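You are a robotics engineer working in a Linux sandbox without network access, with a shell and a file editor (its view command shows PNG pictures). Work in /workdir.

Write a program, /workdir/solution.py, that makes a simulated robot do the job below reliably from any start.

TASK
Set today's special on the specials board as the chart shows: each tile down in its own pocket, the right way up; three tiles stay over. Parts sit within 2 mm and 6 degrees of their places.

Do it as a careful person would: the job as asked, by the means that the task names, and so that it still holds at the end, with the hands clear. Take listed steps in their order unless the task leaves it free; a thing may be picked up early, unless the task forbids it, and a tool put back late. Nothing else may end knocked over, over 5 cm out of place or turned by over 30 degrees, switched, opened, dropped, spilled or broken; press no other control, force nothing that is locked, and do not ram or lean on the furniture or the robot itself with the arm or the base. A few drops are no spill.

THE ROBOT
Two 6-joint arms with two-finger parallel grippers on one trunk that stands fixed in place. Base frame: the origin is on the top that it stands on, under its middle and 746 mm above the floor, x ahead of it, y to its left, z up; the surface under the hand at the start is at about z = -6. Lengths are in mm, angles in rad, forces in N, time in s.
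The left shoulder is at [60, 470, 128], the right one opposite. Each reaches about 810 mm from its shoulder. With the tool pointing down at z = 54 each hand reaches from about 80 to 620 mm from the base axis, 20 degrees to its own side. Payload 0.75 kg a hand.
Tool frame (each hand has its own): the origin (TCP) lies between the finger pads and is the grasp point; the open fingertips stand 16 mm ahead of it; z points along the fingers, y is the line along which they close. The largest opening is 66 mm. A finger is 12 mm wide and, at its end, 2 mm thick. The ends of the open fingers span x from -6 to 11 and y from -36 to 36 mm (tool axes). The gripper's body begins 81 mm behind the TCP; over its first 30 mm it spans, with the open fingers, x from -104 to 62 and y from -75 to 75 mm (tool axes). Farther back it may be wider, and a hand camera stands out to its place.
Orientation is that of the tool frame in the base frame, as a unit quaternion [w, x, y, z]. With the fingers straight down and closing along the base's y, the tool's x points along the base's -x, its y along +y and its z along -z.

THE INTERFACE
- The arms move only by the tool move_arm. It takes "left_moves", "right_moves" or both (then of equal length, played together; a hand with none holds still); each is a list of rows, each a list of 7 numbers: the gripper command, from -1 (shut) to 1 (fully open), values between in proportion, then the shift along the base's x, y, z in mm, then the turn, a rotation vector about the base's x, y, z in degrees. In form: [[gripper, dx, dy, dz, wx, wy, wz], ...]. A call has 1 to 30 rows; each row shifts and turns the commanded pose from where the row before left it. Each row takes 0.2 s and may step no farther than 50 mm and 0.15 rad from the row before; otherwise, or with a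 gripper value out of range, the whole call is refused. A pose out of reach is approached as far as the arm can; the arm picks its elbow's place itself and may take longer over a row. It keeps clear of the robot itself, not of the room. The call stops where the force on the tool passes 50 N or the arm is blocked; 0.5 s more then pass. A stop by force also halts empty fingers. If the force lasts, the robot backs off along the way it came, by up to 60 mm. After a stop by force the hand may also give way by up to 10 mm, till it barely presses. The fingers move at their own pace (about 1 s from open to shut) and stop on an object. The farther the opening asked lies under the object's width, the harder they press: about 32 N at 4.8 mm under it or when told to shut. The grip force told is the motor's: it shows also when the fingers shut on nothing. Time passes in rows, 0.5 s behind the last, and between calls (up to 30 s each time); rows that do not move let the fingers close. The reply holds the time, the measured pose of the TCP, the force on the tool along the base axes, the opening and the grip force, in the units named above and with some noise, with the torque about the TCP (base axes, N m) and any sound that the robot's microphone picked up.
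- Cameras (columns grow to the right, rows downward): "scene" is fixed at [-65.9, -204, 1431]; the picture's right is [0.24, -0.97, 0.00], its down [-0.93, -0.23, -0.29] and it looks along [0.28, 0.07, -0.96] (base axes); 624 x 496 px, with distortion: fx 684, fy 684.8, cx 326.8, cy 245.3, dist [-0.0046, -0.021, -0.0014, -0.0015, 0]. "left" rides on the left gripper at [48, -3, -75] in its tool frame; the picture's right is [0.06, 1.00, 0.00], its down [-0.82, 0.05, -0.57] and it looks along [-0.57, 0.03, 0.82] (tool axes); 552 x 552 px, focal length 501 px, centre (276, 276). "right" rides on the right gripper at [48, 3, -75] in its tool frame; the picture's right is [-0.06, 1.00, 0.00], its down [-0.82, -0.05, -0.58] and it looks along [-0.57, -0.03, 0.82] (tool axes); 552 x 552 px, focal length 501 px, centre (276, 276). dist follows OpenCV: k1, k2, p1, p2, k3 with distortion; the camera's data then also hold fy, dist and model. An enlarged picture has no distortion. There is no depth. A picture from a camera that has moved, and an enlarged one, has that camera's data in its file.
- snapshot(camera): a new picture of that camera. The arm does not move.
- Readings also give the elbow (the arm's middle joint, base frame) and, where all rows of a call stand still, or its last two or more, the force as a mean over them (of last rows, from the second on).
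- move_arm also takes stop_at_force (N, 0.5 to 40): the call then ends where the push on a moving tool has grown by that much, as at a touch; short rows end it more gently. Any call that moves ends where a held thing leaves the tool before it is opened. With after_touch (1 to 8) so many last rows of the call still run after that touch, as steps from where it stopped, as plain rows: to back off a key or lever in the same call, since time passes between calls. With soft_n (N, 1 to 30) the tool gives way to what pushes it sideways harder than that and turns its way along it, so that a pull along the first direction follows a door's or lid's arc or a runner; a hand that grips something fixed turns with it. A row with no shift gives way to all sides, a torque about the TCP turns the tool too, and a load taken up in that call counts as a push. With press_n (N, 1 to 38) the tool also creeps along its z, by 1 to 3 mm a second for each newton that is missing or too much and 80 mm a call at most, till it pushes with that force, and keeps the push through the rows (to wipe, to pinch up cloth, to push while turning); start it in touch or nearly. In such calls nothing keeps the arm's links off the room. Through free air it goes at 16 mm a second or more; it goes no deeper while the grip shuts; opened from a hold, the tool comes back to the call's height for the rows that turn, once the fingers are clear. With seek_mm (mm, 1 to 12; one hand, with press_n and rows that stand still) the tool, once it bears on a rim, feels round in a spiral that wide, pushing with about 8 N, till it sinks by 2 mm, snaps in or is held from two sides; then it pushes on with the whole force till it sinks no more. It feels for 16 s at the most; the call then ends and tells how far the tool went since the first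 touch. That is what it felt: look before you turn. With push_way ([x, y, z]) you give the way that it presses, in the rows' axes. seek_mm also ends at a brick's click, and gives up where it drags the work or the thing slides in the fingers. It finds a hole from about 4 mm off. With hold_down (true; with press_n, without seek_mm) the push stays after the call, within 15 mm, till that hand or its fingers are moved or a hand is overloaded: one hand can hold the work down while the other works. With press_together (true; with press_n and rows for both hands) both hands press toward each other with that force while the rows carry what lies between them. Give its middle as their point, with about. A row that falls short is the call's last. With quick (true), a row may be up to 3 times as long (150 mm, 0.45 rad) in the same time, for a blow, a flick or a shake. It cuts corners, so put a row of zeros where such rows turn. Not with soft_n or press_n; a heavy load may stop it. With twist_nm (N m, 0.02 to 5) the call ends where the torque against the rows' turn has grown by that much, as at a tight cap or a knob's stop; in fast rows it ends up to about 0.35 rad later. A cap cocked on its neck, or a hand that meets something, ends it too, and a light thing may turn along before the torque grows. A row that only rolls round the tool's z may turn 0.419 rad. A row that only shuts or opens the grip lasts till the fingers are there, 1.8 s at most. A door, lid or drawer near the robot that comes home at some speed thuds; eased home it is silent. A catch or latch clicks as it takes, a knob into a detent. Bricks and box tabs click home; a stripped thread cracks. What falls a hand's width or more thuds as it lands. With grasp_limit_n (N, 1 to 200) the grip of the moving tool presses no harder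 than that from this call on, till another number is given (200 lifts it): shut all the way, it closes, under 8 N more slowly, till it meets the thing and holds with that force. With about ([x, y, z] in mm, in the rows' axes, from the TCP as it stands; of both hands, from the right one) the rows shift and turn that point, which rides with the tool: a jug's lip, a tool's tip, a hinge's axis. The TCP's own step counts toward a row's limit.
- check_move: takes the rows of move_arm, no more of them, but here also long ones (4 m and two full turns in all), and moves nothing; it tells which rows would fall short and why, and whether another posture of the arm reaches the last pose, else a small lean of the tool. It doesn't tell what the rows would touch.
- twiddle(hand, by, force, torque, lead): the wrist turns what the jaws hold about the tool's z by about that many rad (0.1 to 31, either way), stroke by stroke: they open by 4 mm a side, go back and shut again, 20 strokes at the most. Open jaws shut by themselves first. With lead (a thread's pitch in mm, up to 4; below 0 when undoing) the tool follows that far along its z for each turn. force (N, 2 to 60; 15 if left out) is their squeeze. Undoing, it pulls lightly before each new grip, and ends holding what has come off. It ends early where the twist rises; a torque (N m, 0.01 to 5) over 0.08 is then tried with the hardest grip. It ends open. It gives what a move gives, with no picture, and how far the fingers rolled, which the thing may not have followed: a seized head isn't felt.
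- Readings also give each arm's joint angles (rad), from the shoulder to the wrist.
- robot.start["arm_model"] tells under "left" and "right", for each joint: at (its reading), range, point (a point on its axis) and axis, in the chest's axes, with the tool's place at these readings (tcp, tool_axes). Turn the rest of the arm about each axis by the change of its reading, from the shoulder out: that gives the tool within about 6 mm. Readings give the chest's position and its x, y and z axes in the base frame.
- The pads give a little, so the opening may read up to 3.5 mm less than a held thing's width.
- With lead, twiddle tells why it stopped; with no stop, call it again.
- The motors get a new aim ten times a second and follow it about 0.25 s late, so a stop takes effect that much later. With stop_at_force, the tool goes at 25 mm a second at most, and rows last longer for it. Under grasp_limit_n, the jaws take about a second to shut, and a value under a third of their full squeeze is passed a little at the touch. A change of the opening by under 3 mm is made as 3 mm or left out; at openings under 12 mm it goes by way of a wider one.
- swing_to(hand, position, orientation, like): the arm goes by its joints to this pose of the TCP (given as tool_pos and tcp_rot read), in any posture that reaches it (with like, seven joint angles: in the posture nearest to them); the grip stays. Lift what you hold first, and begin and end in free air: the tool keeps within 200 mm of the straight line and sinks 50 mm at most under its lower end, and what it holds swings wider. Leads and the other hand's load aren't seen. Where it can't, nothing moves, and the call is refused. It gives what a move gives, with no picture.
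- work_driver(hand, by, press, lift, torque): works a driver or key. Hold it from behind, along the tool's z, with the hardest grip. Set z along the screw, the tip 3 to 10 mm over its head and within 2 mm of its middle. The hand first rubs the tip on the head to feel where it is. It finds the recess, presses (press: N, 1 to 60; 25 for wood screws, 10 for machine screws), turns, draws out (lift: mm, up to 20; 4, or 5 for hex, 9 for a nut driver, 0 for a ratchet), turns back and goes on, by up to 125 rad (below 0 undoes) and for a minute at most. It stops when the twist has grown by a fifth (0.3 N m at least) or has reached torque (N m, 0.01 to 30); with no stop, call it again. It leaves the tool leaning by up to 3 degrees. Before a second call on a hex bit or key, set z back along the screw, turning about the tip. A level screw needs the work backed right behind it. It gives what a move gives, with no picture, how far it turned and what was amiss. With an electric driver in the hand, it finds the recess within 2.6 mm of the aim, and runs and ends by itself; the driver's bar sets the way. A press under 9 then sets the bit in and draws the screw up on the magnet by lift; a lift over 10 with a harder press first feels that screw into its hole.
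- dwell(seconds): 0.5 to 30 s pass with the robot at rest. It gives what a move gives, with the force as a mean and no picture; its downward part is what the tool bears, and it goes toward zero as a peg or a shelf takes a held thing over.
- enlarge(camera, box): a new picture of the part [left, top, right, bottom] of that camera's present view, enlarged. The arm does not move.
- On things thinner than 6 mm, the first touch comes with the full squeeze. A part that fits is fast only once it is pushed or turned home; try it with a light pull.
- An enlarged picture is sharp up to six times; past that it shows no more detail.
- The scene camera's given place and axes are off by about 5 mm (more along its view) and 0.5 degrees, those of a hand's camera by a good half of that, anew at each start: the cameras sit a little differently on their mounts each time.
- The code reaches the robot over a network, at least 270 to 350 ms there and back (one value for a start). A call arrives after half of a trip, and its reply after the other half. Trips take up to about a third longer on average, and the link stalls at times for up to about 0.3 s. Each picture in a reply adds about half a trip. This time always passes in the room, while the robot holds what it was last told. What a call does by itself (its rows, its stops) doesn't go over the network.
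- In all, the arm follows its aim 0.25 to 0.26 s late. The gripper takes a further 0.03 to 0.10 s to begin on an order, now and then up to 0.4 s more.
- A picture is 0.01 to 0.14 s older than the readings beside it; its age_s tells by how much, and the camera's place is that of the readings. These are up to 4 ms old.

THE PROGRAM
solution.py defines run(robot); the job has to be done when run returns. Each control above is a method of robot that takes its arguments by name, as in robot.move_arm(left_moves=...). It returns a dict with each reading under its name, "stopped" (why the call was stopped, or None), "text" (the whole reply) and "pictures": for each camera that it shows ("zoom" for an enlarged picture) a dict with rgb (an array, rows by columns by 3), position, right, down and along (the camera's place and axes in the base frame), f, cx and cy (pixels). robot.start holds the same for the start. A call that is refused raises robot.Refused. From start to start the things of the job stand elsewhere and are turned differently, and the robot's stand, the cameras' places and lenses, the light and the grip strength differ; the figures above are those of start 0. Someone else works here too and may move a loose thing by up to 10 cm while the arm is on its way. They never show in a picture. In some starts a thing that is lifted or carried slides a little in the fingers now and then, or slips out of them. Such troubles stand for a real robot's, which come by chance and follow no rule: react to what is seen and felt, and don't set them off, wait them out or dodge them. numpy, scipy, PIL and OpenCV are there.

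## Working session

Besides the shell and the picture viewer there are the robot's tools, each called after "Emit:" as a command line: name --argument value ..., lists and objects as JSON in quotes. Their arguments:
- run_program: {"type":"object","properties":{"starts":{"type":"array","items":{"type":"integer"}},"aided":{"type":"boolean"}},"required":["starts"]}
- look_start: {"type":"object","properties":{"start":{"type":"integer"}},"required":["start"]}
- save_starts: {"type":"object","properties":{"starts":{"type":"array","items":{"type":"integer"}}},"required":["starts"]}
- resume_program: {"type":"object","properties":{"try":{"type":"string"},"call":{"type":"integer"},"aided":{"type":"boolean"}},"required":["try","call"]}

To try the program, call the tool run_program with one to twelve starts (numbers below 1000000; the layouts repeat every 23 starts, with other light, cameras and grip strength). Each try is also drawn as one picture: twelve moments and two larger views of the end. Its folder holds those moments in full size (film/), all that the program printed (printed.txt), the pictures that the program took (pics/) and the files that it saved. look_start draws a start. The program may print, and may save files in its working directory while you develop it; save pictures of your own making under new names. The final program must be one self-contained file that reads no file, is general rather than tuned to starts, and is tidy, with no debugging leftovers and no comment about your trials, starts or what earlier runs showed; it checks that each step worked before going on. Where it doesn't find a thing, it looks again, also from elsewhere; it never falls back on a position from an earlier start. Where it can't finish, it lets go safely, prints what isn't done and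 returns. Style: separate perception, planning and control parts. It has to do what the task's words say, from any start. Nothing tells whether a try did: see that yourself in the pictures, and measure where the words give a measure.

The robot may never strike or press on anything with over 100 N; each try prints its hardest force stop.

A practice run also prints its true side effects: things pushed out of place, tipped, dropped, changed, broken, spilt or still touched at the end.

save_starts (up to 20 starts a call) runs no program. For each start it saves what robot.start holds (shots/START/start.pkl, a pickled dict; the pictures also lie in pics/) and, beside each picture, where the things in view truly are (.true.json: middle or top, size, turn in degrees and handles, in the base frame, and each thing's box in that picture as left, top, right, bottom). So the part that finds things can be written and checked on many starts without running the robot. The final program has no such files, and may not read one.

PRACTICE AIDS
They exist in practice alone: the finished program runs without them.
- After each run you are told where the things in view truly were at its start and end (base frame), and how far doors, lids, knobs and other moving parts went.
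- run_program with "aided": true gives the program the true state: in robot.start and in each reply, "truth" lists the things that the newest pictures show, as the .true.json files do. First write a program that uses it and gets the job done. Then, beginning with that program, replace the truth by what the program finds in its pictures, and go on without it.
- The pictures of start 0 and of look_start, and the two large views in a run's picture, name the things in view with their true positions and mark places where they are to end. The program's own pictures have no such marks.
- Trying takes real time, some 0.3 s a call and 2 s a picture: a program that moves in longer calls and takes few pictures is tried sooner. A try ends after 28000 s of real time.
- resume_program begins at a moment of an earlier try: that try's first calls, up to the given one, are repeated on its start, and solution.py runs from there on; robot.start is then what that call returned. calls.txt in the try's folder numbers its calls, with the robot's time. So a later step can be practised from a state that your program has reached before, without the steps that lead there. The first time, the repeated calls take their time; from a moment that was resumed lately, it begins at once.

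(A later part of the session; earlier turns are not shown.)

```bash
cd /workdir && ls && wc -l src/*.py && cat dev/build.py && cat src/a_base.py src/b_picture.py src/c_board.py
```

```text
dev
pics
runs
shots
solution.py
src
start0
view
  101 src/a_base.py
  144 src/b_picture.py
   99 src/c_board.py
  443 src/d_tiles.py
  155 src/e_model.py
  115 src/f_world.py
  276 src/g_plan.py
  154 src/h_arm.py
  440 src/i_job.py
 1927 total
import glob,sys
t='\n\n\n'.join(open(f).read().strip('\n') for f in sorted(glob.glob('/workdir/src/*.py')))+'\n'
if 'final' not in sys.argv:
    for x in sys.argv[1:]: t+=open(x).read()
    t+=open('/workdir/dev/trace.py').read()
compile(t,'solution.py','exec');open('/workdir/solution.py','w').write(t);print(t.count('\n'),'lines')
"""Sets the tiles on the specials board as the chart shows.

Perception reads the chart and finds the board, the tiles and the fingertips in pictures.
Planning holds a self-calibrating model of each arm and chooses grasps and hand-overs.
Control moves the arms against their friction and checks every step.

Lengths are in mm and angles in rad. A pose is a 4 x 4 matrix. The frames of the board and of a
tile lie in the middle of the top face: x to the reader's right, y to the top of the text, z out.
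"""
import bisect
import itertools
from collections import Counter
from contextlib import suppress
from dataclasses import dataclass, replace

import cv2
import numpy as np
from scipy.optimize import least_squares, linear_sum_assignment
from scipy.spatial.transform import Rotation

# ======================================================================================
# Geometry
# ======================================================================================

UP = np.array([0.0, 0.0, 1.0])


def turn(vector):
    return cv2.Rodrigues(np.asarray(vector, float))[0]


def turn_vector(matrix):
    return Rotation.from_matrix(matrix).as_rotvec()


def nearest_turn(matrix):
    return Rotation.from_matrix(matrix).as_matrix()


def wrapped(angle):
    return (angle + np.pi) % (2 * np.pi) - np.pi


def pose(rotation=None, position=(0, 0, 0)):
    result = np.eye(4)
    if rotation is not None:
        result[:3, :3] = rotation
    result[:3, 3] = position
    return result


def inverse(frame):
    return pose(frame[:3, :3].T, -frame[:3, :3].T @ frame[:3, 3])


def apply(frame, points):
    return np.asarray(points, float) @ frame[:3, :3].T + frame[:3, 3]


def nudged(frame, step):
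    """The frame shifted by step[:3] and turned about its own origin by step[3:]."""
    return pose(turn(step[3:]) @ frame[:3, :3], frame[:3, 3] + step[:3])


def difference(frame, origin):
    """The step that nudges origin into frame."""
    return np.r_[frame[:3, 3] - origin[:3, 3], turn_vector(frame[:3, :3] @ origin[:3, :3].T)]


def distance(frame, other):
    return np.linalg.norm(frame[:3, 3] - other[:3, 3])


def shifted(frame, shift):
    return pose(frame[:3, :3], frame[:3, 3] + shift)


def flat_pose(position, heading):
    return pose(turn(UP * heading), position)


def heading_of(frame):
    return np.arctan2(frame[1, 0] - frame[0, 1], frame[0, 0] + frame[1, 1])


def tilt_of(frame):
    return np.arccos(np.clip(frame[2, 2], -1, 1))


def unit(vectors):
    return vectors / np.maximum(np.linalg.norm(vectors, axis=-1, keepdims=True), 1e-9)


def box_corners(low, high):
    return np.array(list(itertools.product(*zip(low, high))), float)


def rectangle(half_x, half_y, z=0.0):
    return np.array([[-half_x, half_y, z], [half_x, half_y, z],
                     [half_x, -half_y, z], [-half_x, -half_y, z]])


# ======================================================================================
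# Perception: pictures
# ======================================================================================

def sample(image, pixels, outside=np.nan):
    """The image's values at pixels, an array of any shape that ends in (column, row)."""
    pixels = np.asarray(pixels, np.float32)
    grid = pixels.reshape(-1, pixels.shape[-2], 2)
    values = cv2.remap(image, grid, None, cv2.INTER_LINEAR, borderValue=(outside,) * 3)
    return values.reshape(pixels.shape[:-1] + image.shape[2:])


class Picture:
    """An undistorted picture with its camera's pose in the base frame."""

    def __init__(self, data):
        self.matrix = np.array([[data["f"], 0, data["cx"] - 0.5],
                                [0, data.get("fy", data["f"]), data["cy"] - 0.5], [0, 0, 1]])
        rgb = np.ascontiguousarray(data["rgb"])
        if data.get("dist") is not None and np.any(data["dist"]):
            rgb = cv2.undistort(rgb, self.matrix, np.asarray(data["dist"], float))
        self.rgb = rgb.astype(np.float32)
        self.grey = cv2.cvtColor(self.rgb, cv2.COLOR_RGB2GRAY)
        self.focal = data["f"]
        axes = np.column_stack([data["right"], data["down"], data["along"]])
        self.camera = pose(nearest_turn(axes), data["position"])
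        self.fingers = []

    @property
    def eye(self):
        return self.camera[:3, 3]

    def project(self, points):
        local = (np.asarray(points, float) - self.eye) @ self.camera[:3, :3]
        local[..., 2] = np.maximum(local[..., 2], 1.0)
        return (local @ self.matrix[:2].T) / local[..., 2:]

    def shows(self, points):
        pixels = self.project(points)
        return ((pixels > 3) & (pixels < np.subtract(self.grey.shape[::-1], 4))).all()

    def rays(self, pixels):
        pixels = np.asarray(pixels, float)
        full = np.concatenate([pixels, np.ones(pixels.shape[:-1] + (1,))], axis=-1)
        return unit(full @ np.linalg.inv(self.matrix).T @ self.camera[:3, :3].T)

    def at_height(self, pixels, height):
        rays = self.rays(pixels)
        return self.eye + rays * (height - self.eye[2]) / np.minimum(rays[..., 2:], -1e-3)

    def scale_at(self, points):
        """Pixels per mm."""
        return self.focal / np.maximum((np.asarray(points) - self.eye) @ self.camera[:3, 2], 1.0)

    def hidden_by(self, solids):
        """The pixels behind the fingers or behind convex solids, each given by its corners."""
        mask = np.zeros(self.grey.shape, np.uint8)
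        for corners in (*self.fingers, *solids):
            if ((corners - self.eye) @ self.camera[:3, 2]).min() > 1:
                cv2.fillConvexPoly(mask, cv2.convexHull(np.round(self.project(corners)).astype(np.int32)), 1)
        return mask > 0


LIGHTNESS, WARMTH, GREENNESS, ANY_COLOUR = range(4)


def colour_layers(rgb):
    """Lightness, warmth (wood against slate) and greenness, all free of the exposure."""
    red, green, blue = np.moveaxis(np.log(rgb + 12.0), -1, 0)
    return np.stack([(red + 2 * green + blue) / 4, red - blue, green - red], axis=-1)


def find_edges(picture, layers, points, tangents, rises, layer_of, reach):
    """Looks up to reach (mm) across each edge: which are in view, which found, where, and across."""
    pixels = picture.project(points)
    tangent = picture.project(points + tangents) - pixels
    normal = unit(tangent[:, ::-1] * [1, -1])
    scale = np.sum((picture.project(points + rises) - pixels) * normal, axis=1)
    normal *= np.sign(scale)[:, None]
    span = np.clip(abs(scale) * reach, 3.0, 60.0)[:, None]
    offsets = np.arange(-int(span.max()) - 2, int(span.max()) + 3)
    lines = (pixels[:, None, None] + normal[:, None, None] * offsets[:, None]
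             + tangent[:, None, None] * np.linspace(-2, 2, 5)[:, None, None])
    slopes = np.gradient(sample(layers, lines).mean(axis=1), axis=1)
    slopes = np.concatenate([slopes, np.linalg.norm(slopes, axis=2, keepdims=True)], axis=2)
    each = np.arange(len(points))
    slope = slopes[each, :, layer_of]
    in_view = np.isfinite(slope[:, abs(offsets) <= 3]).all(axis=1)
    peaks = (slope > np.roll(slope, 1, axis=1)) & (slope >= np.roll(slope, -1, axis=1)) & (abs(offsets) <= span)
    slope = np.nan_to_num(slope)
    at = np.argmax(slope * peaks * (1 - 0.6 * (offsets / span) ** 2), axis=1)
    before, peak, after = (slope[each, at + k] for k in (-1, 0, 1))
    found = in_view & peaks[each, at] & (peak > 0.02)
    offset = offsets[at] + 0.5 * (after - before) / np.maximum(2 * peak - before - after, 1e-6)
    return in_view, found, pixels + normal * offset[:, None], normal


def pixel_jacobian(picture, points, origin):
    """How the points' pixels move as their frame, at origin, is nudged: n x 2 x 6."""
    rotation = picture.camera[:3, :3]
    local = (points - picture.eye) @ rotation
    depth = np.maximum(local[:, 2], 1.0)[:, None, None]
    shift = (rotation.T[:2] - local[:, :2, None] / depth * rotation.T[2]) * picture.focal / depth
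    return np.concatenate([shift, np.cross((points - origin)[:, None], shift)], axis=2)


@dataclass
class Fit:
    frame: np.ndarray
    in_view: int              # how many of the thing's edge points the picture should show
    count: int                # how many of them it shows in their places

    @property
    def support(self):
        return self.count / max(self.in_view, 1)


def fit_edges(picture, layers, edges_from, guess, spread, reaches):
    """Refines a thing's pose on its edges; spread tells per axis how far the guess may be off.

    edges_from(eye) lists (point, tangent, way in which the layer rises, layer, weight).
    """
    prior = np.diag(1 / np.square(spread))
    frame = guess
    for reach in reaches:
        points, tangents, rises, layer_of, weights = map(np.array, zip(*edges_from(apply(inverse(frame), picture.eye))))
        in_view, found, pixels, normal = find_edges(picture, layers, apply(frame, points), tangents @ frame[:3, :3].T,
                                                    rises @ frame[:3, :3].T, layer_of, reach)
        if found.sum() < 8:
            return Fit(guess, int(in_view.sum()), 0)
        points, pixels, normal, weights = points[found], pixels[found], normal[found], weights[found]
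        scale = picture.scale_at(apply(frame, points))
        noise = 1.0 + 0.25 * scale
        for tolerance in np.array([1.0, 0.6, 0.4, 0.25, 0.2, 0.2]) * reach:
            world = apply(frame, points)
            miss = np.sum((pixels - picture.project(world)) * normal, axis=1)
            slopes = np.einsum("ni,nij->nj", normal, pixel_jacobian(picture, world, frame[:3, 3]))
            weight = weights / (noise * (1 + (miss / np.maximum(tolerance * scale, 1.0)) ** 2)) ** 2
            information = slopes.T @ (slopes * weight[:, None])
            pull = slopes.T @ (weight * miss) + prior @ difference(guess, frame)
            frame = nudged(frame, np.linalg.solve(information + prior, pull))
    return Fit(frame, int(in_view.sum()), int(np.sum(abs(miss) < noise)))


# ======================================================================================
# Perception: the board
# ======================================================================================

ROWS, COLUMNS = 3, 6
CELLS = list(itertools.product(range(ROWS), range(COLUMNS)))
BOARD_HALF = (135.0, 128.0)
BOARD_HEIGHT = 20.0
SLATE_HALF = (123.5, 116.6)       # inside the wooden frame
FRAME_RISE = 0.8
HEADER_Y = 79.3
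POCKET_PITCH = (40.0, 62.0)
TOP_ROW_Y = 42.1
POCKET_HALF = (17.5, 21.3)
POCKET_DEPTH = 4.1
CHAMFER = 1.55


def pocket_middle(cell):
    return np.array([(cell[1] - (COLUMNS - 1) / 2) * POCKET_PITCH[0],
                     TOP_ROW_Y - cell[0] * POCKET_PITCH[1], 0.0])


def board_pattern(step):
    """A top view of the empty board in colour layers, step mm to the pixel."""
    x, y = np.meshgrid(*(np.arange(step / 2 - half, half, step) for half in BOARD_HALF))
    rgb = np.empty(x.shape + (3,), np.float32)
    rgb[:] = (135, 95, 60)
    inside = (abs(x) < SLATE_HALF[0]) & (abs(y) < SLATE_HALF[1])
    rgb[inside] = (55, 56, 58)
    rgb[inside & (y > HEADER_Y)] = (45, 85, 68)
    rgb[(abs(x) < 90) & (abs(y - 98) < 12)] = (95, 120, 100)
    for cell in CELLS:
        middle = pocket_middle(cell)
        rgb[(abs(x - middle[0]) < POCKET_HALF[0]) & (abs(y - middle[1]) < POCKET_HALF[1])] = (90, 93, 97)
    return colour_layers(rgb), np.array([x[0, 0], y[0, 0]])


def search_board(picture, around, reach, sweep, solids=(), step=3.0):
    """The level pose within reach and sweep of a guess that looks most like the board."""
    pattern, corner = board_pattern(step)
    pattern = cv2.GaussianBlur(pattern, (0, 0), 1.0)
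    pattern -= cv2.GaussianBlur(pattern, (0, 0), 8.0)
    layers = colour_layers(cv2.GaussianBlur(picture.rgb, (0, 0), max(
        0.5, 0.4 * step * float(picture.scale_at(around[:3, 3]).clip(0, 4)))))
    layers[picture.hidden_by(solids)] = np.nan
    x, y = (np.arange(corner[axis] - reach, reach - corner[axis], step) for axis in (0, 1))
    grid = np.stack([*np.meshgrid(x, y), np.zeros((len(y), len(x)))], axis=-1)
    best_score, best = -1.0, None
    for angle in np.linspace(-sweep, sweep, 2 * int(sweep / 0.04) + 1):
        frame = flat_pose(around[:3, 3], heading_of(around) + angle)
        view = sample(layers, picture.project(apply(frame, grid)))
        seen = np.isfinite(view).astype(np.float32)
        view = np.nan_to_num(view)
        fine, broad = (cv2.GaussianBlur(view, (0, 0), blur)
                       / (cv2.GaussianBlur(seen, (0, 0), blur) + 1e-3) for blur in (1.0, 8.0))
        view = np.clip(fine - broad, -0.35, 0.35) * seen
        scores = cv2.matchTemplate(view, pattern, cv2.TM_CCORR) / np.sum(pattern ** 2)
        row, column = np.unravel_index(scores.argmax(), scores.shape)
        if scores[row, column] > best_score:
            best_score = scores[row, column]
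            best = frame @ pose(position=[x[column] - corner[0], y[row] - corner[1], 0])
    return best


def board_edges(eye, filled):
    """The edges of the empty pockets, the frame and the header, as seen from the eye."""
    edges = []

    def add(middle, outward, steps, offsets, layer, sign):
        """Of a wall's steps (outset, height) the one that shows innermost makes the edge."""
        along = np.cross(UP, outward)
        across = (eye - middle) @ outward
        outset, height = min(steps, key=lambda step: (step[0] - across) / max(eye[2] - step[1], 1.0))
        edges.extend((middle + outward * outset + UP * height + along * offset,
                      along, outward * sign, layer, 1.0) for offset in offsets)

    for axis, sign in itertools.product((0, 1), (-1, 1)):
        outward = np.eye(3)[axis] * sign
        half = POCKET_HALF[axis]
        wall = [(half, -POCKET_DEPTH), (half, -CHAMFER), (half + CHAMFER, 0.0)]
        for cell in CELLS:
            if cell not in filled:
                add(pocket_middle(cell), outward, wall,
                    np.linspace(-0.7, 0.7, 5) * POCKET_HALF[1 - axis], LIGHTNESS, -1)
        wall = [(SLATE_HALF[axis], 0.0), (SLATE_HALF[axis], FRAME_RISE)]
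        add(np.zeros(3), outward, wall, np.linspace(-108, 108, 37), WARMTH, 1)
    add(np.zeros(3), np.eye(3)[1], [(HEADER_Y, 0.0)], np.linspace(-115, 115, 39), GREENNESS, 1)
    return edges


def fit_board(picture, guess, spread, filled=(), solids=(), reach=14.0):
    """Refines the board's pose, leaving out the filled pockets and what the solids hide."""
    layers = colour_layers(cv2.GaussianBlur(picture.rgb, (0, 0), 1.0))
    layers[picture.hidden_by(solids)] = np.nan
    return fit_edges(picture, layers, lambda eye: board_edges(eye, filled), guess, spread,
                     np.geomspace(reach, 1.5, 5))
```

```bash
cd /workdir && cat src/d_tiles.py src/e_model.py
```

```text
# ======================================================================================
# Perception: the chart and the tiles
# ======================================================================================

TILE = np.array([34.0, 42.0, 17.0])
TILE_ROUNDING = 1.0
BAR_HALF, BAR_Y = (11.4, 1.2), -14.8          # the bar under each glyph tells the right way up
FACE_SIZE = (58, 74)                          # pixels of a face's patch
FACE_MAP = np.array([[0.5, 0, -14.25], [0, -0.5, 18.25], [0, 0, 1]])     # from these to mm
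CHART_PITCH = np.array([37.5, 51.3])          # on the scale on which its tiles have their true size
CHART_FRAME = (-25.0, 212.8, -135.0, 58.0)
CHART_SHEET = (-75.0, 263.0, -142.0, 92.0)
INK_LEVELS = (0.5, 0.6, 0.4, 0.7, 0.3, 0.8, 0.24, 0.19, 0.15, 0.11)       # from dark to bright
MISMATCH_LIMIT = 0.5


def blobs(mask):
    """Area, middle and second moments of each connected patch of a mask."""
    count, labels, stats, middles = cv2.connectedComponentsWithStats(mask.astype(np.uint8))
    owner = labels[rows, columns]
    offsets = np.column_stack([columns, rows]) - middles[owner]
    area = stats[:, cv2.CC_STAT_AREA].astype(float)
    moments = np.stack([np.bincount(owner, offsets[:, i] * offsets[:, j], count)
                        for i in (0, 1) for j in (0, 1)], axis=1).reshape(-1, 2, 2)
    keep = (area >= 12) & (np.arange(count) > 0)
    return area[keep], middles[keep], moments[keep] / area[keep, None, None] + np.eye(2) / 12


def find_marks(picture):
    """Bars with a glyph beside them, as (light ink?, [bar's left end, right end, glyph's middle])."""
    green = cv2.GaussianBlur(picture.rgb[..., 1], (0, 0), 0.7)
    marks = []
    levels = np.interp(INK_LEVELS, (0, 1), np.percentile(green, [1, 99.8]))
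    for light, level in itertools.product((False, True), levels):
        area, middles, moments = blobs((green > level) == light)
        spreads, axes = np.linalg.eigh(moments)
        width, length = np.sqrt(12 * spreads).T
        is_bar = (length > 2.8 * width) & (length < 25 * width) & (area > 0.8 * length * width)
        for bar in np.nonzero(is_bar & (length > 9))[0]:
            offsets = middles - middles[bar]
            along = axes[bar, :, 1]
            across = offsets @ [along[1], -along[0]]
            near = ((abs(across) > 2.5 * width[bar]) & (abs(across) < 12 * width[bar])
                    & (abs(offsets @ along) < abs(across) + 0.1 * length[bar])
                    & (area > 0.9 * area[bar]) & (area < 10 * area[bar]))
            for glyph in np.nonzero(near)[0]:
                half = along * np.sign(across[glyph]) * length[bar] / 2
                mark = np.array([middles[bar] - half, middles[bar] + half, middles[glyph]])
                if not any(light == other_light and abs(mark - other).max() < 0.07 * length[bar]
                           for other_light, other in marks):
                    marks.append((light, mark))
    return marks


def plane_grid(xs, ys):
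    return np.stack(np.meshgrid(xs, ys), axis=-1).astype(float)


def mapped(homography, points):
    points = np.asarray(points, float)
    return cv2.perspectiveTransform(points.reshape(1, -1, 2), homography).reshape(points.shape)


def mark_map(mark, glyph_middle):
    """The map from a face's own mm to the picture that its mark implies."""
    own = np.float32([[-BAR_HALF[0], BAR_Y], [BAR_HALF[0], BAR_Y], glyph_middle])
    return np.vstack([cv2.getAffineTransform(own, np.float32(mark)), [0, 0, 1]])


def chart_middle(cell):
    return CHART_PITCH * [cell[1], -cell[0]]


def chart_lattice(marks):
    """The largest set of marks that stand in rows and columns, as {(row, column): mark}."""
    maps = [mark_map(mark, (-0.8, 3.6)) for _, mark in marks]
    bars = np.array([mark[:2] for _, mark in marks])
    ends = np.array([[-BAR_HALF[0], BAR_Y], [BAR_HALF[0], BAR_Y]])
    largest = {}
    for seed in range(len(marks)):
        cells, queue = {(0, 0): seed}, [(0, 0)]
        for cell in queue:
            local = mapped(np.linalg.inv(maps[cells[cell]]), bars)
            for step in ((0, 1), (0, -1), (1, 0), (-1, 0), (0, 2), (0, -2)):
                miss = abs(local - ends - chart_middle(step)).max(axis=(1, 2))
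                other = (cell[0] + step[0], cell[1] + step[1])
                if miss.min() < 9 and other not in cells and len(cells) < len(CELLS):
                    cells[other] = int(miss.argmin())
                    queue.append(other)
        largest = max(largest, cells, key=len)
    return {cell: marks[index][1] for cell, index in largest.items()}


@dataclass(eq=False)
class Glyph:
    light: bool
    ink: np.ndarray
    middle: np.ndarray


@dataclass(eq=False)
class Face:
    glyph: Glyph              # None for a tile that the chart doesn't show
    mismatch: float
    homography: np.ndarray


@dataclass
class Chart:
    cells: dict               # (row, column): Glyph, for the pockets that get a tile
    eye: np.ndarray
    sheet: np.ndarray         # its corners as seen from the eye, true but for their distance

    @property
    def glyphs(self):
        return list(dict.fromkeys(self.cells.values()))

    def corners(self, table_height):
        """The sheet's corners, lower ones first, given that it stands on the table."""
        return self.eye + self.sheet * (table_height - self.eye[2]) / self.sheet[:2, 2].mean()


def face_ink(picture, homography, light):
    """A face's patch, from 0 (ground) to 1 (ink); None if it has no contrast or is cut off."""
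    fine = plane_grid(*(np.arange(2 * size) / 2 - 0.25 for size in FACE_SIZE))
    patch = sample(picture.rgb, mapped(homography @ FACE_MAP, fine))
    patch = cv2.GaussianBlur(cv2.resize(patch, FACE_SIZE, interpolation=cv2.INTER_AREA), (0, 0), 0.9)
    if not np.isfinite(patch).all():
        return None
    red, green = np.median(patch, axis=(0, 1))[:2]
    if light != (red > 1.35 * green):
        return None
    shading = cv2.morphologyEx(patch[..., 0], cv2.MORPH_OPEN if light else cv2.MORPH_CLOSE, np.ones((19, 19)))
    even = patch[..., 1] / (cv2.GaussianBlur(shading, (0, 0), 2.0) + 1)
    ground, ink = np.percentile(even, [30, 96] if light else [70, 4])
    if abs(ink - ground) < 0.25 * max(ink, ground) or shading.min() < 0.3 * np.median(shading):
        return None
    return np.clip((even - ground) / (ink - ground), 0, 1).astype(np.float32)


def mismatch(ink, other):
    """The worst local difference of two patches: near 1 where one has a stroke that the other lacks."""
    def excess(first, second):
        return cv2.GaussianBlur(first - cv2.dilate(second, np.ones((3, 3))), (0, 0), 1.0)[2:-2, 2:-2].max()
    return max(excess(ink, other), excess(other, ink))


def lying_map(picture, mark, glyph_middle):
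    """The map that a mark implies, with the perspective of a face that lies about level."""
    level = picture.matrix @ picture.camera[:3, :3].T @ np.diag([1.0, 1.0, -1.0])
    flat = mapped(np.linalg.inv(level), mark)
    if glyph_middle is None:
        glyph_middle, flat[2] = (0, BAR_Y + 2 * BAR_HALF[0]), flat[:2].mean(axis=0) + (flat[1] - flat[0])[::-1] * [-1, 1]
    return level @ mark_map(flat, glyph_middle)


def match_glyph(picture, mark, glyph):
    """The marked face, if it bears this glyph."""
    homography = lying_map(picture, mark, glyph.middle)
    ink = face_ink(picture, homography, glyph.light)
    if ink is None or cv2.matchTemplate(ink, glyph.ink, cv2.TM_CCOEFF_NORMED)[0, 0] < 0.5:
        return None
    criteria = (cv2.TERM_CRITERIA_COUNT | cv2.TERM_CRITERIA_EPS, 20, 1e-4)
    try:
        warp = cv2.findTransformECC(glyph.ink, ink, np.eye(3, dtype=np.float32),
                                    cv2.MOTION_HOMOGRAPHY, criteria, None, 5)[1]
    except cv2.error:
        warp = np.eye(3)
    aligned = homography @ FACE_MAP @ warp @ np.linalg.inv(FACE_MAP)
    ink = face_ink(picture, aligned, glyph.light)
    if ink is None or mismatch(ink, glyph.ink) > MISMATCH_LIMIT:
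        return None
    return Face(glyph, mismatch(ink, glyph.ink), aligned)


def match_stranger(picture, mark, light):
    """The marked face, if it looks like that of any level tile: ink in the middle of an even ground."""
    homography = lying_map(picture, mark, None)
    ink = face_ink(picture, homography, light)
    if ink is None or ink[8:58].mean() < 0.12:
        return None
    strips = [plane_grid([-13], range(-6, 12)), plane_grid([13], range(-6, 12)),
              plane_grid(range(-9, 9), [-11.5])]
    colours = [np.median(sample(picture.rgb, mapped(homography, strip)), axis=(0, 1)) + 12 for strip in strips]
    unevenness = (np.max(colours, axis=0) / np.min(colours, axis=0)).max()
    return Face(None, unevenness, homography) if unevenness < 1.3 else None


def chart_map(picture, lattice):
    """The map from the chart's mm to the picture that lays its frame on warm colour, and its marks."""
    left, right, bottom, top = CHART_FRAME
    ring = np.vstack([plane_grid([left, right], np.linspace(bottom, top, 12)).reshape(-1, 2),
                      plane_grid(np.linspace(left, right, 12), [bottom, top]).reshape(-1, 2)])
    warmth = colour_layers(cv2.GaussianBlur(picture.rgb, (0, 0), 1.0))[..., 1].copy()
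    corners = {(row - up, column - back) for row, column in lattice for up, back in CELLS}
    windows = [{(down, on): lattice[row + down, column + on] for down, on in CELLS
                if (row + down, column + on) in lattice} for row, column in corners]
    options = []
    for window in windows:
        if len(window) == max(map(len, windows)) > COLUMNS:
            own = np.array([chart_middle(cell) + [0, BAR_Y] for cell in window])
            seen = np.array([mark[:2].mean(axis=0) for mark in window.values()])
            homography = cv2.findHomography(own, seen, cv2.RANSAC, 3.0)[0]
            if homography is not None:
                options.append((sample(warmth, mapped(homography, ring), 0).mean(), homography, window))
    return max(options, key=lambda option: option[0])[1:] if options else (None, {})


def shows_gap(picture, homography):
    """Whether a cell of the chart is an even grey field, lighter than the slate around it."""
    field = sample(picture.grey, mapped(homography, plane_grid(np.arange(-12, 12), np.arange(-16, 16))))
    field = field.reshape(4, 8, 3, 8).mean(axis=(1, 3))
    slate = np.median(sample(picture.grey, mapped(homography, plane_grid(np.arange(-12, 12), [-25.5, 24]))))
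    return field.min() > 1.2 * slate and field.max() < 1.3 * field.min()


def plane_poses(picture, homography, corners):
    """The two poses of a plane that explain its map into the picture, the better one first."""
    _, turns, shifts, _ = cv2.solvePnPGeneric(corners, mapped(homography, corners[:, :2]), picture.matrix,
                                              None, flags=cv2.SOLVEPNP_IPPE)
    return [picture.camera @ pose(turn(vector), shift.ravel()) for vector, shift in zip(turns, shifts)
            if np.isfinite(vector).all() and np.isfinite(shift).all()]


def read_chart(picture):
    """The chart, if every one of its cells can be read in the picture."""
    marks = find_marks(picture)
    homography, marked = chart_map(picture, chart_lattice(marks)) if marks else (None, {})
    if homography is None:
        return None
    hidden = picture.hidden_by([]).astype(np.float32)
    cells = {}
    for cell in CELLS:
        x, y = chart_middle(cell)
        to_picture = homography @ np.array([[1, 0, x], [0, 1, y], [0, 0, 1]])
        if sample(hidden, mapped(to_picture, plane_grid(range(-15, 16, 3), range(-18, 19, 3))), 1).any():
            return None
        if shows_gap(picture, to_picture):
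            continue
        if cell not in marked:
            return None
        light = face_ink(picture, to_picture, True) is not None
        ink = face_ink(picture, to_picture, light)
        if ink is None or ink[:, [0, -1]].max() > 0.7:
            return None
        area, middles, _ = blobs(ink > 0.5)
        glyph = Glyph(light, ink, mapped(FACE_MAP, middles[area.argmax()]))
        cells[cell] = next((known for known in cells.values()
                            if known.light == light and mismatch(ink, known.ink) < 0.3), glyph)
    left, right, bottom, top = CHART_SHEET
    corners = np.array([[left, bottom, 0], [right, bottom, 0], [right, top, 0], [left, top, 0]])
    frames = plane_poses(picture, homography, corners)
    return Chart(cells, picture.eye, apply(frames[0], corners) - picture.eye) if frames else None


def find_faces(picture, glyphs, solids=()):
    """All tile faces in the picture but those on or behind the solids."""
    hidden = picture.hidden_by(solids)
    faces = []
    for light, mark in find_marks(picture):
        if not hidden[int(mark[2, 1]), int(mark[2, 0])] and picture.rays(mark)[:, 2].max() < -0.2:
            faces += [match_glyph(picture, mark, glyph) for glyph in glyphs if glyph.light == light]
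            faces.append(match_stranger(picture, mark, light))
    distinct = []
    for face in sorted(filter(None, faces), key=lambda face: face.mismatch):
        middle = mapped(face.homography, [0, 0])
        if all(np.linalg.norm(mapped(np.linalg.inv(other.homography), middle)) > 30 for other in distinct):
            distinct.append(face)
    return distinct


def level_pose(picture, face, height):
    """The pose of a face that is taken to lie level at a height."""
    middle, left, right = picture.at_height(mapped(face.homography, [[0, 0], [-10, 0], [10, 0]]), height)
    return flat_pose(middle, np.arctan2(*(right - left)[1::-1]))


def level_scale(picture, face, height):
    """How large the face is against a tile's, if it lies level at this height."""
    left, right = picture.at_height(mapped(face.homography, [[-10, 0], [10, 0]]), height)
    return np.linalg.norm(right - left) / 20


def tile_corners(frame, margin=0.0):
    return apply(frame, box_corners(-TILE * [0.5, 0.5, 1] - margin, TILE * [0.5, 0.5, 0] + margin))


def misfit(frame, other):
    """How far a tile's corners in one pose lie from those in another, at the most along any axis."""
    return abs(tile_corners(frame) - tile_corners(other)).max()


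def box_edges(eye):
    """The outline of a tile and the creases between its visible sides."""
    edges = []
    axes = np.eye(3)
    half = TILE / 2 - TILE_ROUNDING
    for axis, first, second in itertools.product(range(3), (-1, 1), (-1, 1)):
        normals = np.array([axes[axis - 1] * first, axes[axis - 2] * second])
        middle = normals.sum(axis=0) * half - UP * TILE[2] / 2
        view = unit((eye - middle) * (1 - axes[axis]))
        widths = (normals @ view) * TILE[[axis - 2, axis - 1]]
        across = np.cross(axes[axis], view)
        if widths.max() < 0 or 0 < widths.min() < 2 or abs(unit(eye - middle)[axis]) > 0.96:
            continue
        if widths.min() > 0:
            outward, weight = unit(normals.sum(axis=0)), 0.3
        else:
            outward, weight = across * np.sign(across @ normals.sum(axis=0)), 1.0
        for offset in np.linspace(2.5 - half[axis], half[axis] - 2.5, int(half[axis] * 0.8)):
            point = middle + outward * TILE_ROUNDING + axes[axis] * offset
            edges.append((point, axes[axis] / 2, across, ANY_COLOUR, weight))
    return edges


def tile_edges(eye):
    """The edges of a tile's body and of its bar."""
    right, top, _ = np.eye(3)
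    edges = box_edges(eye)
    for sign in (-1, 1):
        edges += [(np.array([x, BAR_Y + sign * BAR_HALF[1], 0]), right / 2, top * sign, 1, 0.1)
                  for x in np.linspace(-9, 9, 7)]
        edges.append((np.array([sign * BAR_HALF[0], BAR_Y, 0]), top / 4, right * sign, 1, 2.0))
    return edges


def face_poses(picture, face):
    """The poses that a face may have, from its map alone."""
    frames = plane_poses(picture, face.homography, rectangle(11, 15))
    frames += [level_pose(picture, face, frame[2, 3]) for frame in frames[:1]]
    return [frame for frame in frames if tilt_of(frame) < 1.2]


def measure_tile(picture, glyph, guesses, held=False):
    """A tile's pose from a close picture, or None; of fits that are about as good, the most level one."""
    layers = cv2.GaussianBlur(picture.rgb, (0, 0), 1.0) / (-100 if glyph.light else 100)
    if not held:
        layers[picture.hidden_by([])] = np.nan
    fits = [fit_edges(picture, layers, tile_edges, guess, [15] * 3 + [0.3] * 3, np.geomspace(reach, 1.0, 4))
            for guess in guesses if picture.shows(apply(guess, rectangle(*TILE[:2] / 2)))
            for reach in (3.0, 1.4)]
    best = max((fit for fit in fits if fit.support > 0.6 and fit.count > 35),
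               key=lambda fit: fit.support - 0.6 * min(tilt_of(fit.frame), 0.15), default=None)
    return best and best.frame


class Side:
    """A side of a tile, with its frame in the tile's and the tile's size along that frame's axes."""

    def __init__(self, x_axis, y_axis):
        rotation = np.transpose([x_axis, y_axis, np.cross(x_axis, y_axis)])
        self.pose = pose(rotation, (rotation[:, 2] - UP) * TILE / 2)
        self.size = TILE @ abs(rotation)


FRONT, BACK = Side((1, 0, 0), (0, 1, 0)), Side((-1, 0, 0), (0, 1, 0))
BLANK_SIDES = (BACK, Side((0, 0, 1), (0, 1, 0)), Side((0, 0, 1), (1, 0, 0)))


def upper_side(frame):
    return max((FRONT, *BLANK_SIDES), key=lambda side: (frame @ side.pose)[2, 2])


def top_of(frame):
    return frame @ upper_side(frame).pose


def turned_about(frame):
    """The pose of a tile that fills the same room, turned by half a turn on the spot."""
    return top_of(frame) @ flat_pose((0, 0, 0), np.pi) @ inverse(upper_side(frame).pose)


def shows_blank(picture, frame, shade=1.0):
    """Whether the top of a tile in this pose would be evenly red or bright, but for so much shade."""
    half = upper_side(frame).size / 2 - 4
    grid = np.array(list(itertools.product(*np.linspace(-half, half, 12).T[:2], [0])))
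    colours = sample(picture.rgb, picture.project(apply(top_of(frame), grid)))
    (_, least, _), (red, green, _), (_, most, _) = np.percentile(colours, [5, 50, 95], axis=0)
    bright = (0.5 if red > 1.6 * green else 0.76) * np.percentile(picture.grey, 99.8)
    return most < shade * (1.25 * least + 8) and shade * red > bright


def blank_guesses(picture, height):
    """Poses of tiles whose tops would be the even rectangles that the picture shows at about a height."""
    layers = colour_layers(cv2.GaussianBlur(picture.rgb, (0, 0), 1.3))
    slope = np.linalg.norm(np.gradient(layers, axis=(0, 1)), axis=(0, 3))
    for level in np.median(slope) * np.array([2, 3, 5, 9]):
        even = cv2.morphologyEx(np.uint8(slope < level), cv2.MORPH_OPEN, np.ones((3, 3)))
        for outline in cv2.findContours(even, cv2.RETR_LIST, cv2.CHAIN_APPROX_SIMPLE)[0]:
            if cv2.contourArea(outline) < 300 or picture.rays(outline)[..., 2].mean() > -0.66:
                continue
            flat = np.float32(picture.at_height(outline[:, 0], height)[:, :2])
            middle, sizes, angle = cv2.minAreaRect(flat)
            if cv2.contourArea(flat) < 0.7 * np.prod(sizes):
                continue
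            heading = np.radians(angle) + np.pi / 2 * (sizes[0] > sizes[1])
            sizes = np.sort(sizes) + 5 / picture.scale_at([*middle, height])
            for side in BLANK_SIDES:
                ratios = side.size[:2] / sizes
                position = picture.eye + ([*middle, height] - picture.eye) * ratios[1]
                if ratios.max() < 1.3 * ratios.min() and abs(position[2] - height) < 50:
                    yield flat_pose(position, heading) @ inverse(side.pose)


def fit_blanks(picture, guesses, table):
    """The distinct poses near the guesses in which a tile's edges fit the picture, the likeliest first."""
    def foot(fit):
        return tile_corners(fit.frame)[:, 2].min() - table

    def doubt(fit):
        return 0.5 * min(tilt_of(top_of(fit.frame)), 0.15) + 0.003 * max(foot(fit), 0) - fit.support

    layers = cv2.GaussianBlur(picture.rgb, (0, 0), 1.0) / 100
    layers[picture.hidden_by([])] = np.nan
    fits = [fit_edges(picture, layers, box_edges, guess, [15] * 3 + [0.2] * 3, np.geomspace(reach, 1.0, 5))
            for guess in guesses for reach in (6.0, 2.5)]
    frames = []
    for fit in sorted(fits, key=doubt):
        top = top_of(fit.frame)
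        taken = picture.hidden_by(map(tile_corners, frames)).astype(np.float32)
        if (fit.support > 0.75 and fit.count > 30 and tilt_of(top) < 0.6 and -15 < foot(fit) < 45
                and not sample(taken, picture.project([top[:3, 3]])).any()):
            frames.append(fit.frame)
    return frames


def find_overturned(picture, table):
    """The poses of the tiles that a hand's picture shows with a blank side uppermost."""
    guesses = [guess for guess in blank_guesses(picture, table + 30) if shows_blank(picture, guess)]
    return fit_blanks(picture, guesses, table)


def measure_overturned(picture, expected, table):
    """The pose of an overturned tile that lies about as expected, or None."""
    top, steps = top_of(expected), np.diag([0, 0, 7, 0.35, 0.35, 0])[2:5]
    guesses = [nudged(top, step) @ inverse(top) @ expected for step in (np.zeros(6), *steps, *-steps)]
    guesses += [guess for guess in blank_guesses(picture, table + 30) if distance(top_of(guess), top) < 45]
    for frame in fit_blanks(picture, guesses, table):
        if shows_blank(picture, frame, 1.5):
            return min(frame, turned_about(frame), key=lambda other: misfit(other, expected))
    return None

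# ======================================================================================
# Planning: the arms' geometry
# ======================================================================================

JOINTS = [0, 1, 3, 4, 5, 6]                   # those of the seven readings that move
DOWN = np.diag([-1.0, 1.0, -1.0])
WRIST = np.array([0.0, 0.0, -200.0])          # in the tool frame
FINGERTIP = np.array([3.7, 0.0, 16.2])
WRIST_REACH = 600.0
OPEN = 66.0
ERROR_SPREAD = np.array([0.02] * 3 + [0.06] * 3 + [3.0] * 3 + [0.006] * 3)    # joints, camera mount


class ArmModel:
    """An arm's kinematics, with the errors of its joint readings and of its camera's mount."""

    def __init__(self, start, side):
        data = start["arm_model"][side]
        chest = pose(np.transpose(start["chest axes"]), start["chest position"])
        self.side = side
        self.at, self.limits = (np.array(data[key])[JOINTS] for key in ("at", "range"))
        self.points = apply(chest, data["point"])[JOINTS]
        self.axes = unit(np.array(data["axis"])[JOINTS] @ chest[:3, :3].T)
        self.shoulder = self.points[1]
        self.outward = np.sign(self.shoulder[1])
        self.start_tool = chest @ pose(nearest_turn(np.transpose(data["tool_axes"])), data["tcp"])
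        self.told_mount = inverse(self.start_tool) @ Picture(start["pictures"][side]).camera
        self.errors = np.zeros(len(ERROR_SPREAD))

    @property
    def mount(self):
        return nudged(self.told_mount, self.errors[6:])

    def bearing(self, point):
        return np.arctan2(point[1] - self.shoulder[1], point[0] - self.shoulder[0])

    def roll(self, tool):
        """About how far the wrist is rolled from its middle at this pose."""
        return wrapped(heading_of(tool[:3, :3] @ DOWN) - self.bearing(apply(tool, WRIST)))

    def from_foot(self, frame):
        """The level way from the arm's foot to a pose, and its length."""
        offset = (frame[:3, 3] - self.shoulder) * [1, 1, 0]
        return unit(offset), np.linalg.norm(offset)

    def chain(self, joints):
        """The tool's pose as the robot tells it, and its Jacobian."""
        frame, points, axes = np.eye(4), [], []
        for point, axis, angle in zip(self.points, self.axes, joints - self.at):
            points.append(apply(frame, point))
            axes.append(frame[:3, :3] @ axis)
            rotation = turn(axis * angle)
            frame = frame @ pose(rotation, point - rotation @ point)
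        frame = frame @ self.start_tool
        return frame, np.hstack([np.cross(axes, frame[:3, 3] - points), axes]).T

    def tool(self, joints):
        """Where the tool truly is at these readings."""
        return self.chain(joints + self.errors[:6])[0]

    def place_camera(self, picture, joints, gap):
        """Tells a hand's picture where its camera and the fingers truly were."""
        tool = self.tool(joints)
        picture.camera = tool @ self.mount
        picture.fingers = [apply(tool, finger) for finger in finger_solids(gap)]

    def told_joints(self, frame, seed):
        """The readings near seed at which the robot tells this pose of the tool, if there are any."""
        joints = np.array(seed, float)
        for _ in range(25):
            tool, jacobian = self.chain(joints)
            step = np.linalg.lstsq(jacobian, difference(frame, tool), rcond=None)[0]
            joints += step / max(1.0, abs(step).max() / 0.5)
            if abs(step).max() < 1e-3:
                return joints
        return None

    def joints_for(self, frame, seed=None, spare=0.0):
        """The readings that truly put the tool there, if the arm can with spare mm to go."""
        wrist = apply(frame, WRIST)
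        if np.linalg.norm(wrist - self.shoulder) > WRIST_REACH - spare:
            return None
        if seed is None:
            seed = [-self.outward * self.bearing(wrist), 0.2, 1.5, 0.0, 1.5, self.outward * self.roll(frame)]
        joints = self.told_joints(frame, seed + self.errors[:6])
        if joints is None:
            return None
        joints = joints - self.errors[:6]
        room = np.minimum(joints - self.limits[:, 0], self.limits[:, 1] - joints).min()
        return joints if room > 0.03 + 0.005 * spare and joints[4] > 0.25 else None

    def line(self, start, goal):
        """Joints that take the tool straight from one posture to another, or None."""
        ends = [self.tool(joints)[:3, 3] for joints in (start, goal)]
        count = int(max(np.linalg.norm(ends[1] - ends[0]) / 30, abs(goal - start).max() / 0.11)) + 2
        path = [self.joints_for(pose(self.tool(seed)[:3, :3], position), seed)
                for seed, position in zip(np.linspace(start, goal, count)[1:], np.linspace(*ends, count)[1:])]
        return None if any(joints is None for joints in path) else path


def finger_solids(gap):
    """The corners of both fingers in the tool frame, with a little to spare."""
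    finger = np.vstack([box_corners([-2.5, -0.5, 16], [10, 3, 17]), box_corners([-16, -0.5, -61], [29, 16, -60])])
    return [(finger + [0, gap / 2, 0]) * [1, side, 1] for side in (-1, 1)]


def finger_points(gap):
    """Points on the outsides of the fingers' ends."""
    return np.array([[FINGERTIP[0] + x * (5.1 + 0.2 * back), side * (gap / 2 + 2 + 0.13 * back), FINGERTIP[2] - back]
                     for x in (-1, 0, 1) for side in (-1, 1) for back in (0, 10, 20, 30)])


def calibrate(models, sightings, board):
    """Sets the models' errors so that all sightings (model, joints, board in the camera's frame)
    show one level board. Returns that board and the sightings that agree with it."""
    def placed(values):
        for model, errors in zip(models, values[4:].reshape(len(models), -1)):
            model.errors = errors * ERROR_SPREAD
        return flat_pose(board[:3, 3] + 30 * values[:3], heading_of(board) + 0.03 * values[3])

    def misses(values, chosen):
        frame = placed(values)
        return np.array([difference(model.tool(joints) @ model.mount @ seen, frame)
                         for model, joints, seen in chosen]) / [0.5, 0.5, 0.5, 0.003, 0.003, 0.0015]

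    values, chosen = np.zeros(4 + len(models) * len(ERROR_SPREAD)), sightings
    for tolerance in (30.0, 10.0, 6.0):
        if chosen:
            values = least_squares(lambda trial: np.r_[misses(trial, chosen).ravel(), trial], values,
                                   loss="soft_l1", f_scale=tolerance / 3, max_nfev=10).x
            worst = abs(misses(values, sightings)).max(axis=1)
            chosen = list(itertools.compress(sightings, worst < tolerance))
    return placed(values), chosen


def calibrate_on_views(models, views, board):
    """Calibrates on views (model, picture, joints) of the board; returns it, or None if too few show it.

    Each round's models tell better where to look for the board, so more of the slanting views join in.
    """
    for _ in range(3):
        sightings = []
        for model, picture, joints in views:
            model.place_camera(picture, joints, OPEN)
            fit = fit_board(picture, search_board(picture, board, 60, 0.12), [30] * 3 + [0.1] * 3)
            if fit.support > 0.8 and fit.count > 40:
                sightings.append((model, joints, inverse(picture.camera) @ fit.frame))
        board, sightings = calibrate(models, sightings, board)
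        if len(sightings) == len(views):
            break
    if all(sum(sighting[0] is model for sighting in sightings) >= 4 for model in models):
        return board
    calibrate(models, [], board)
    return None
```

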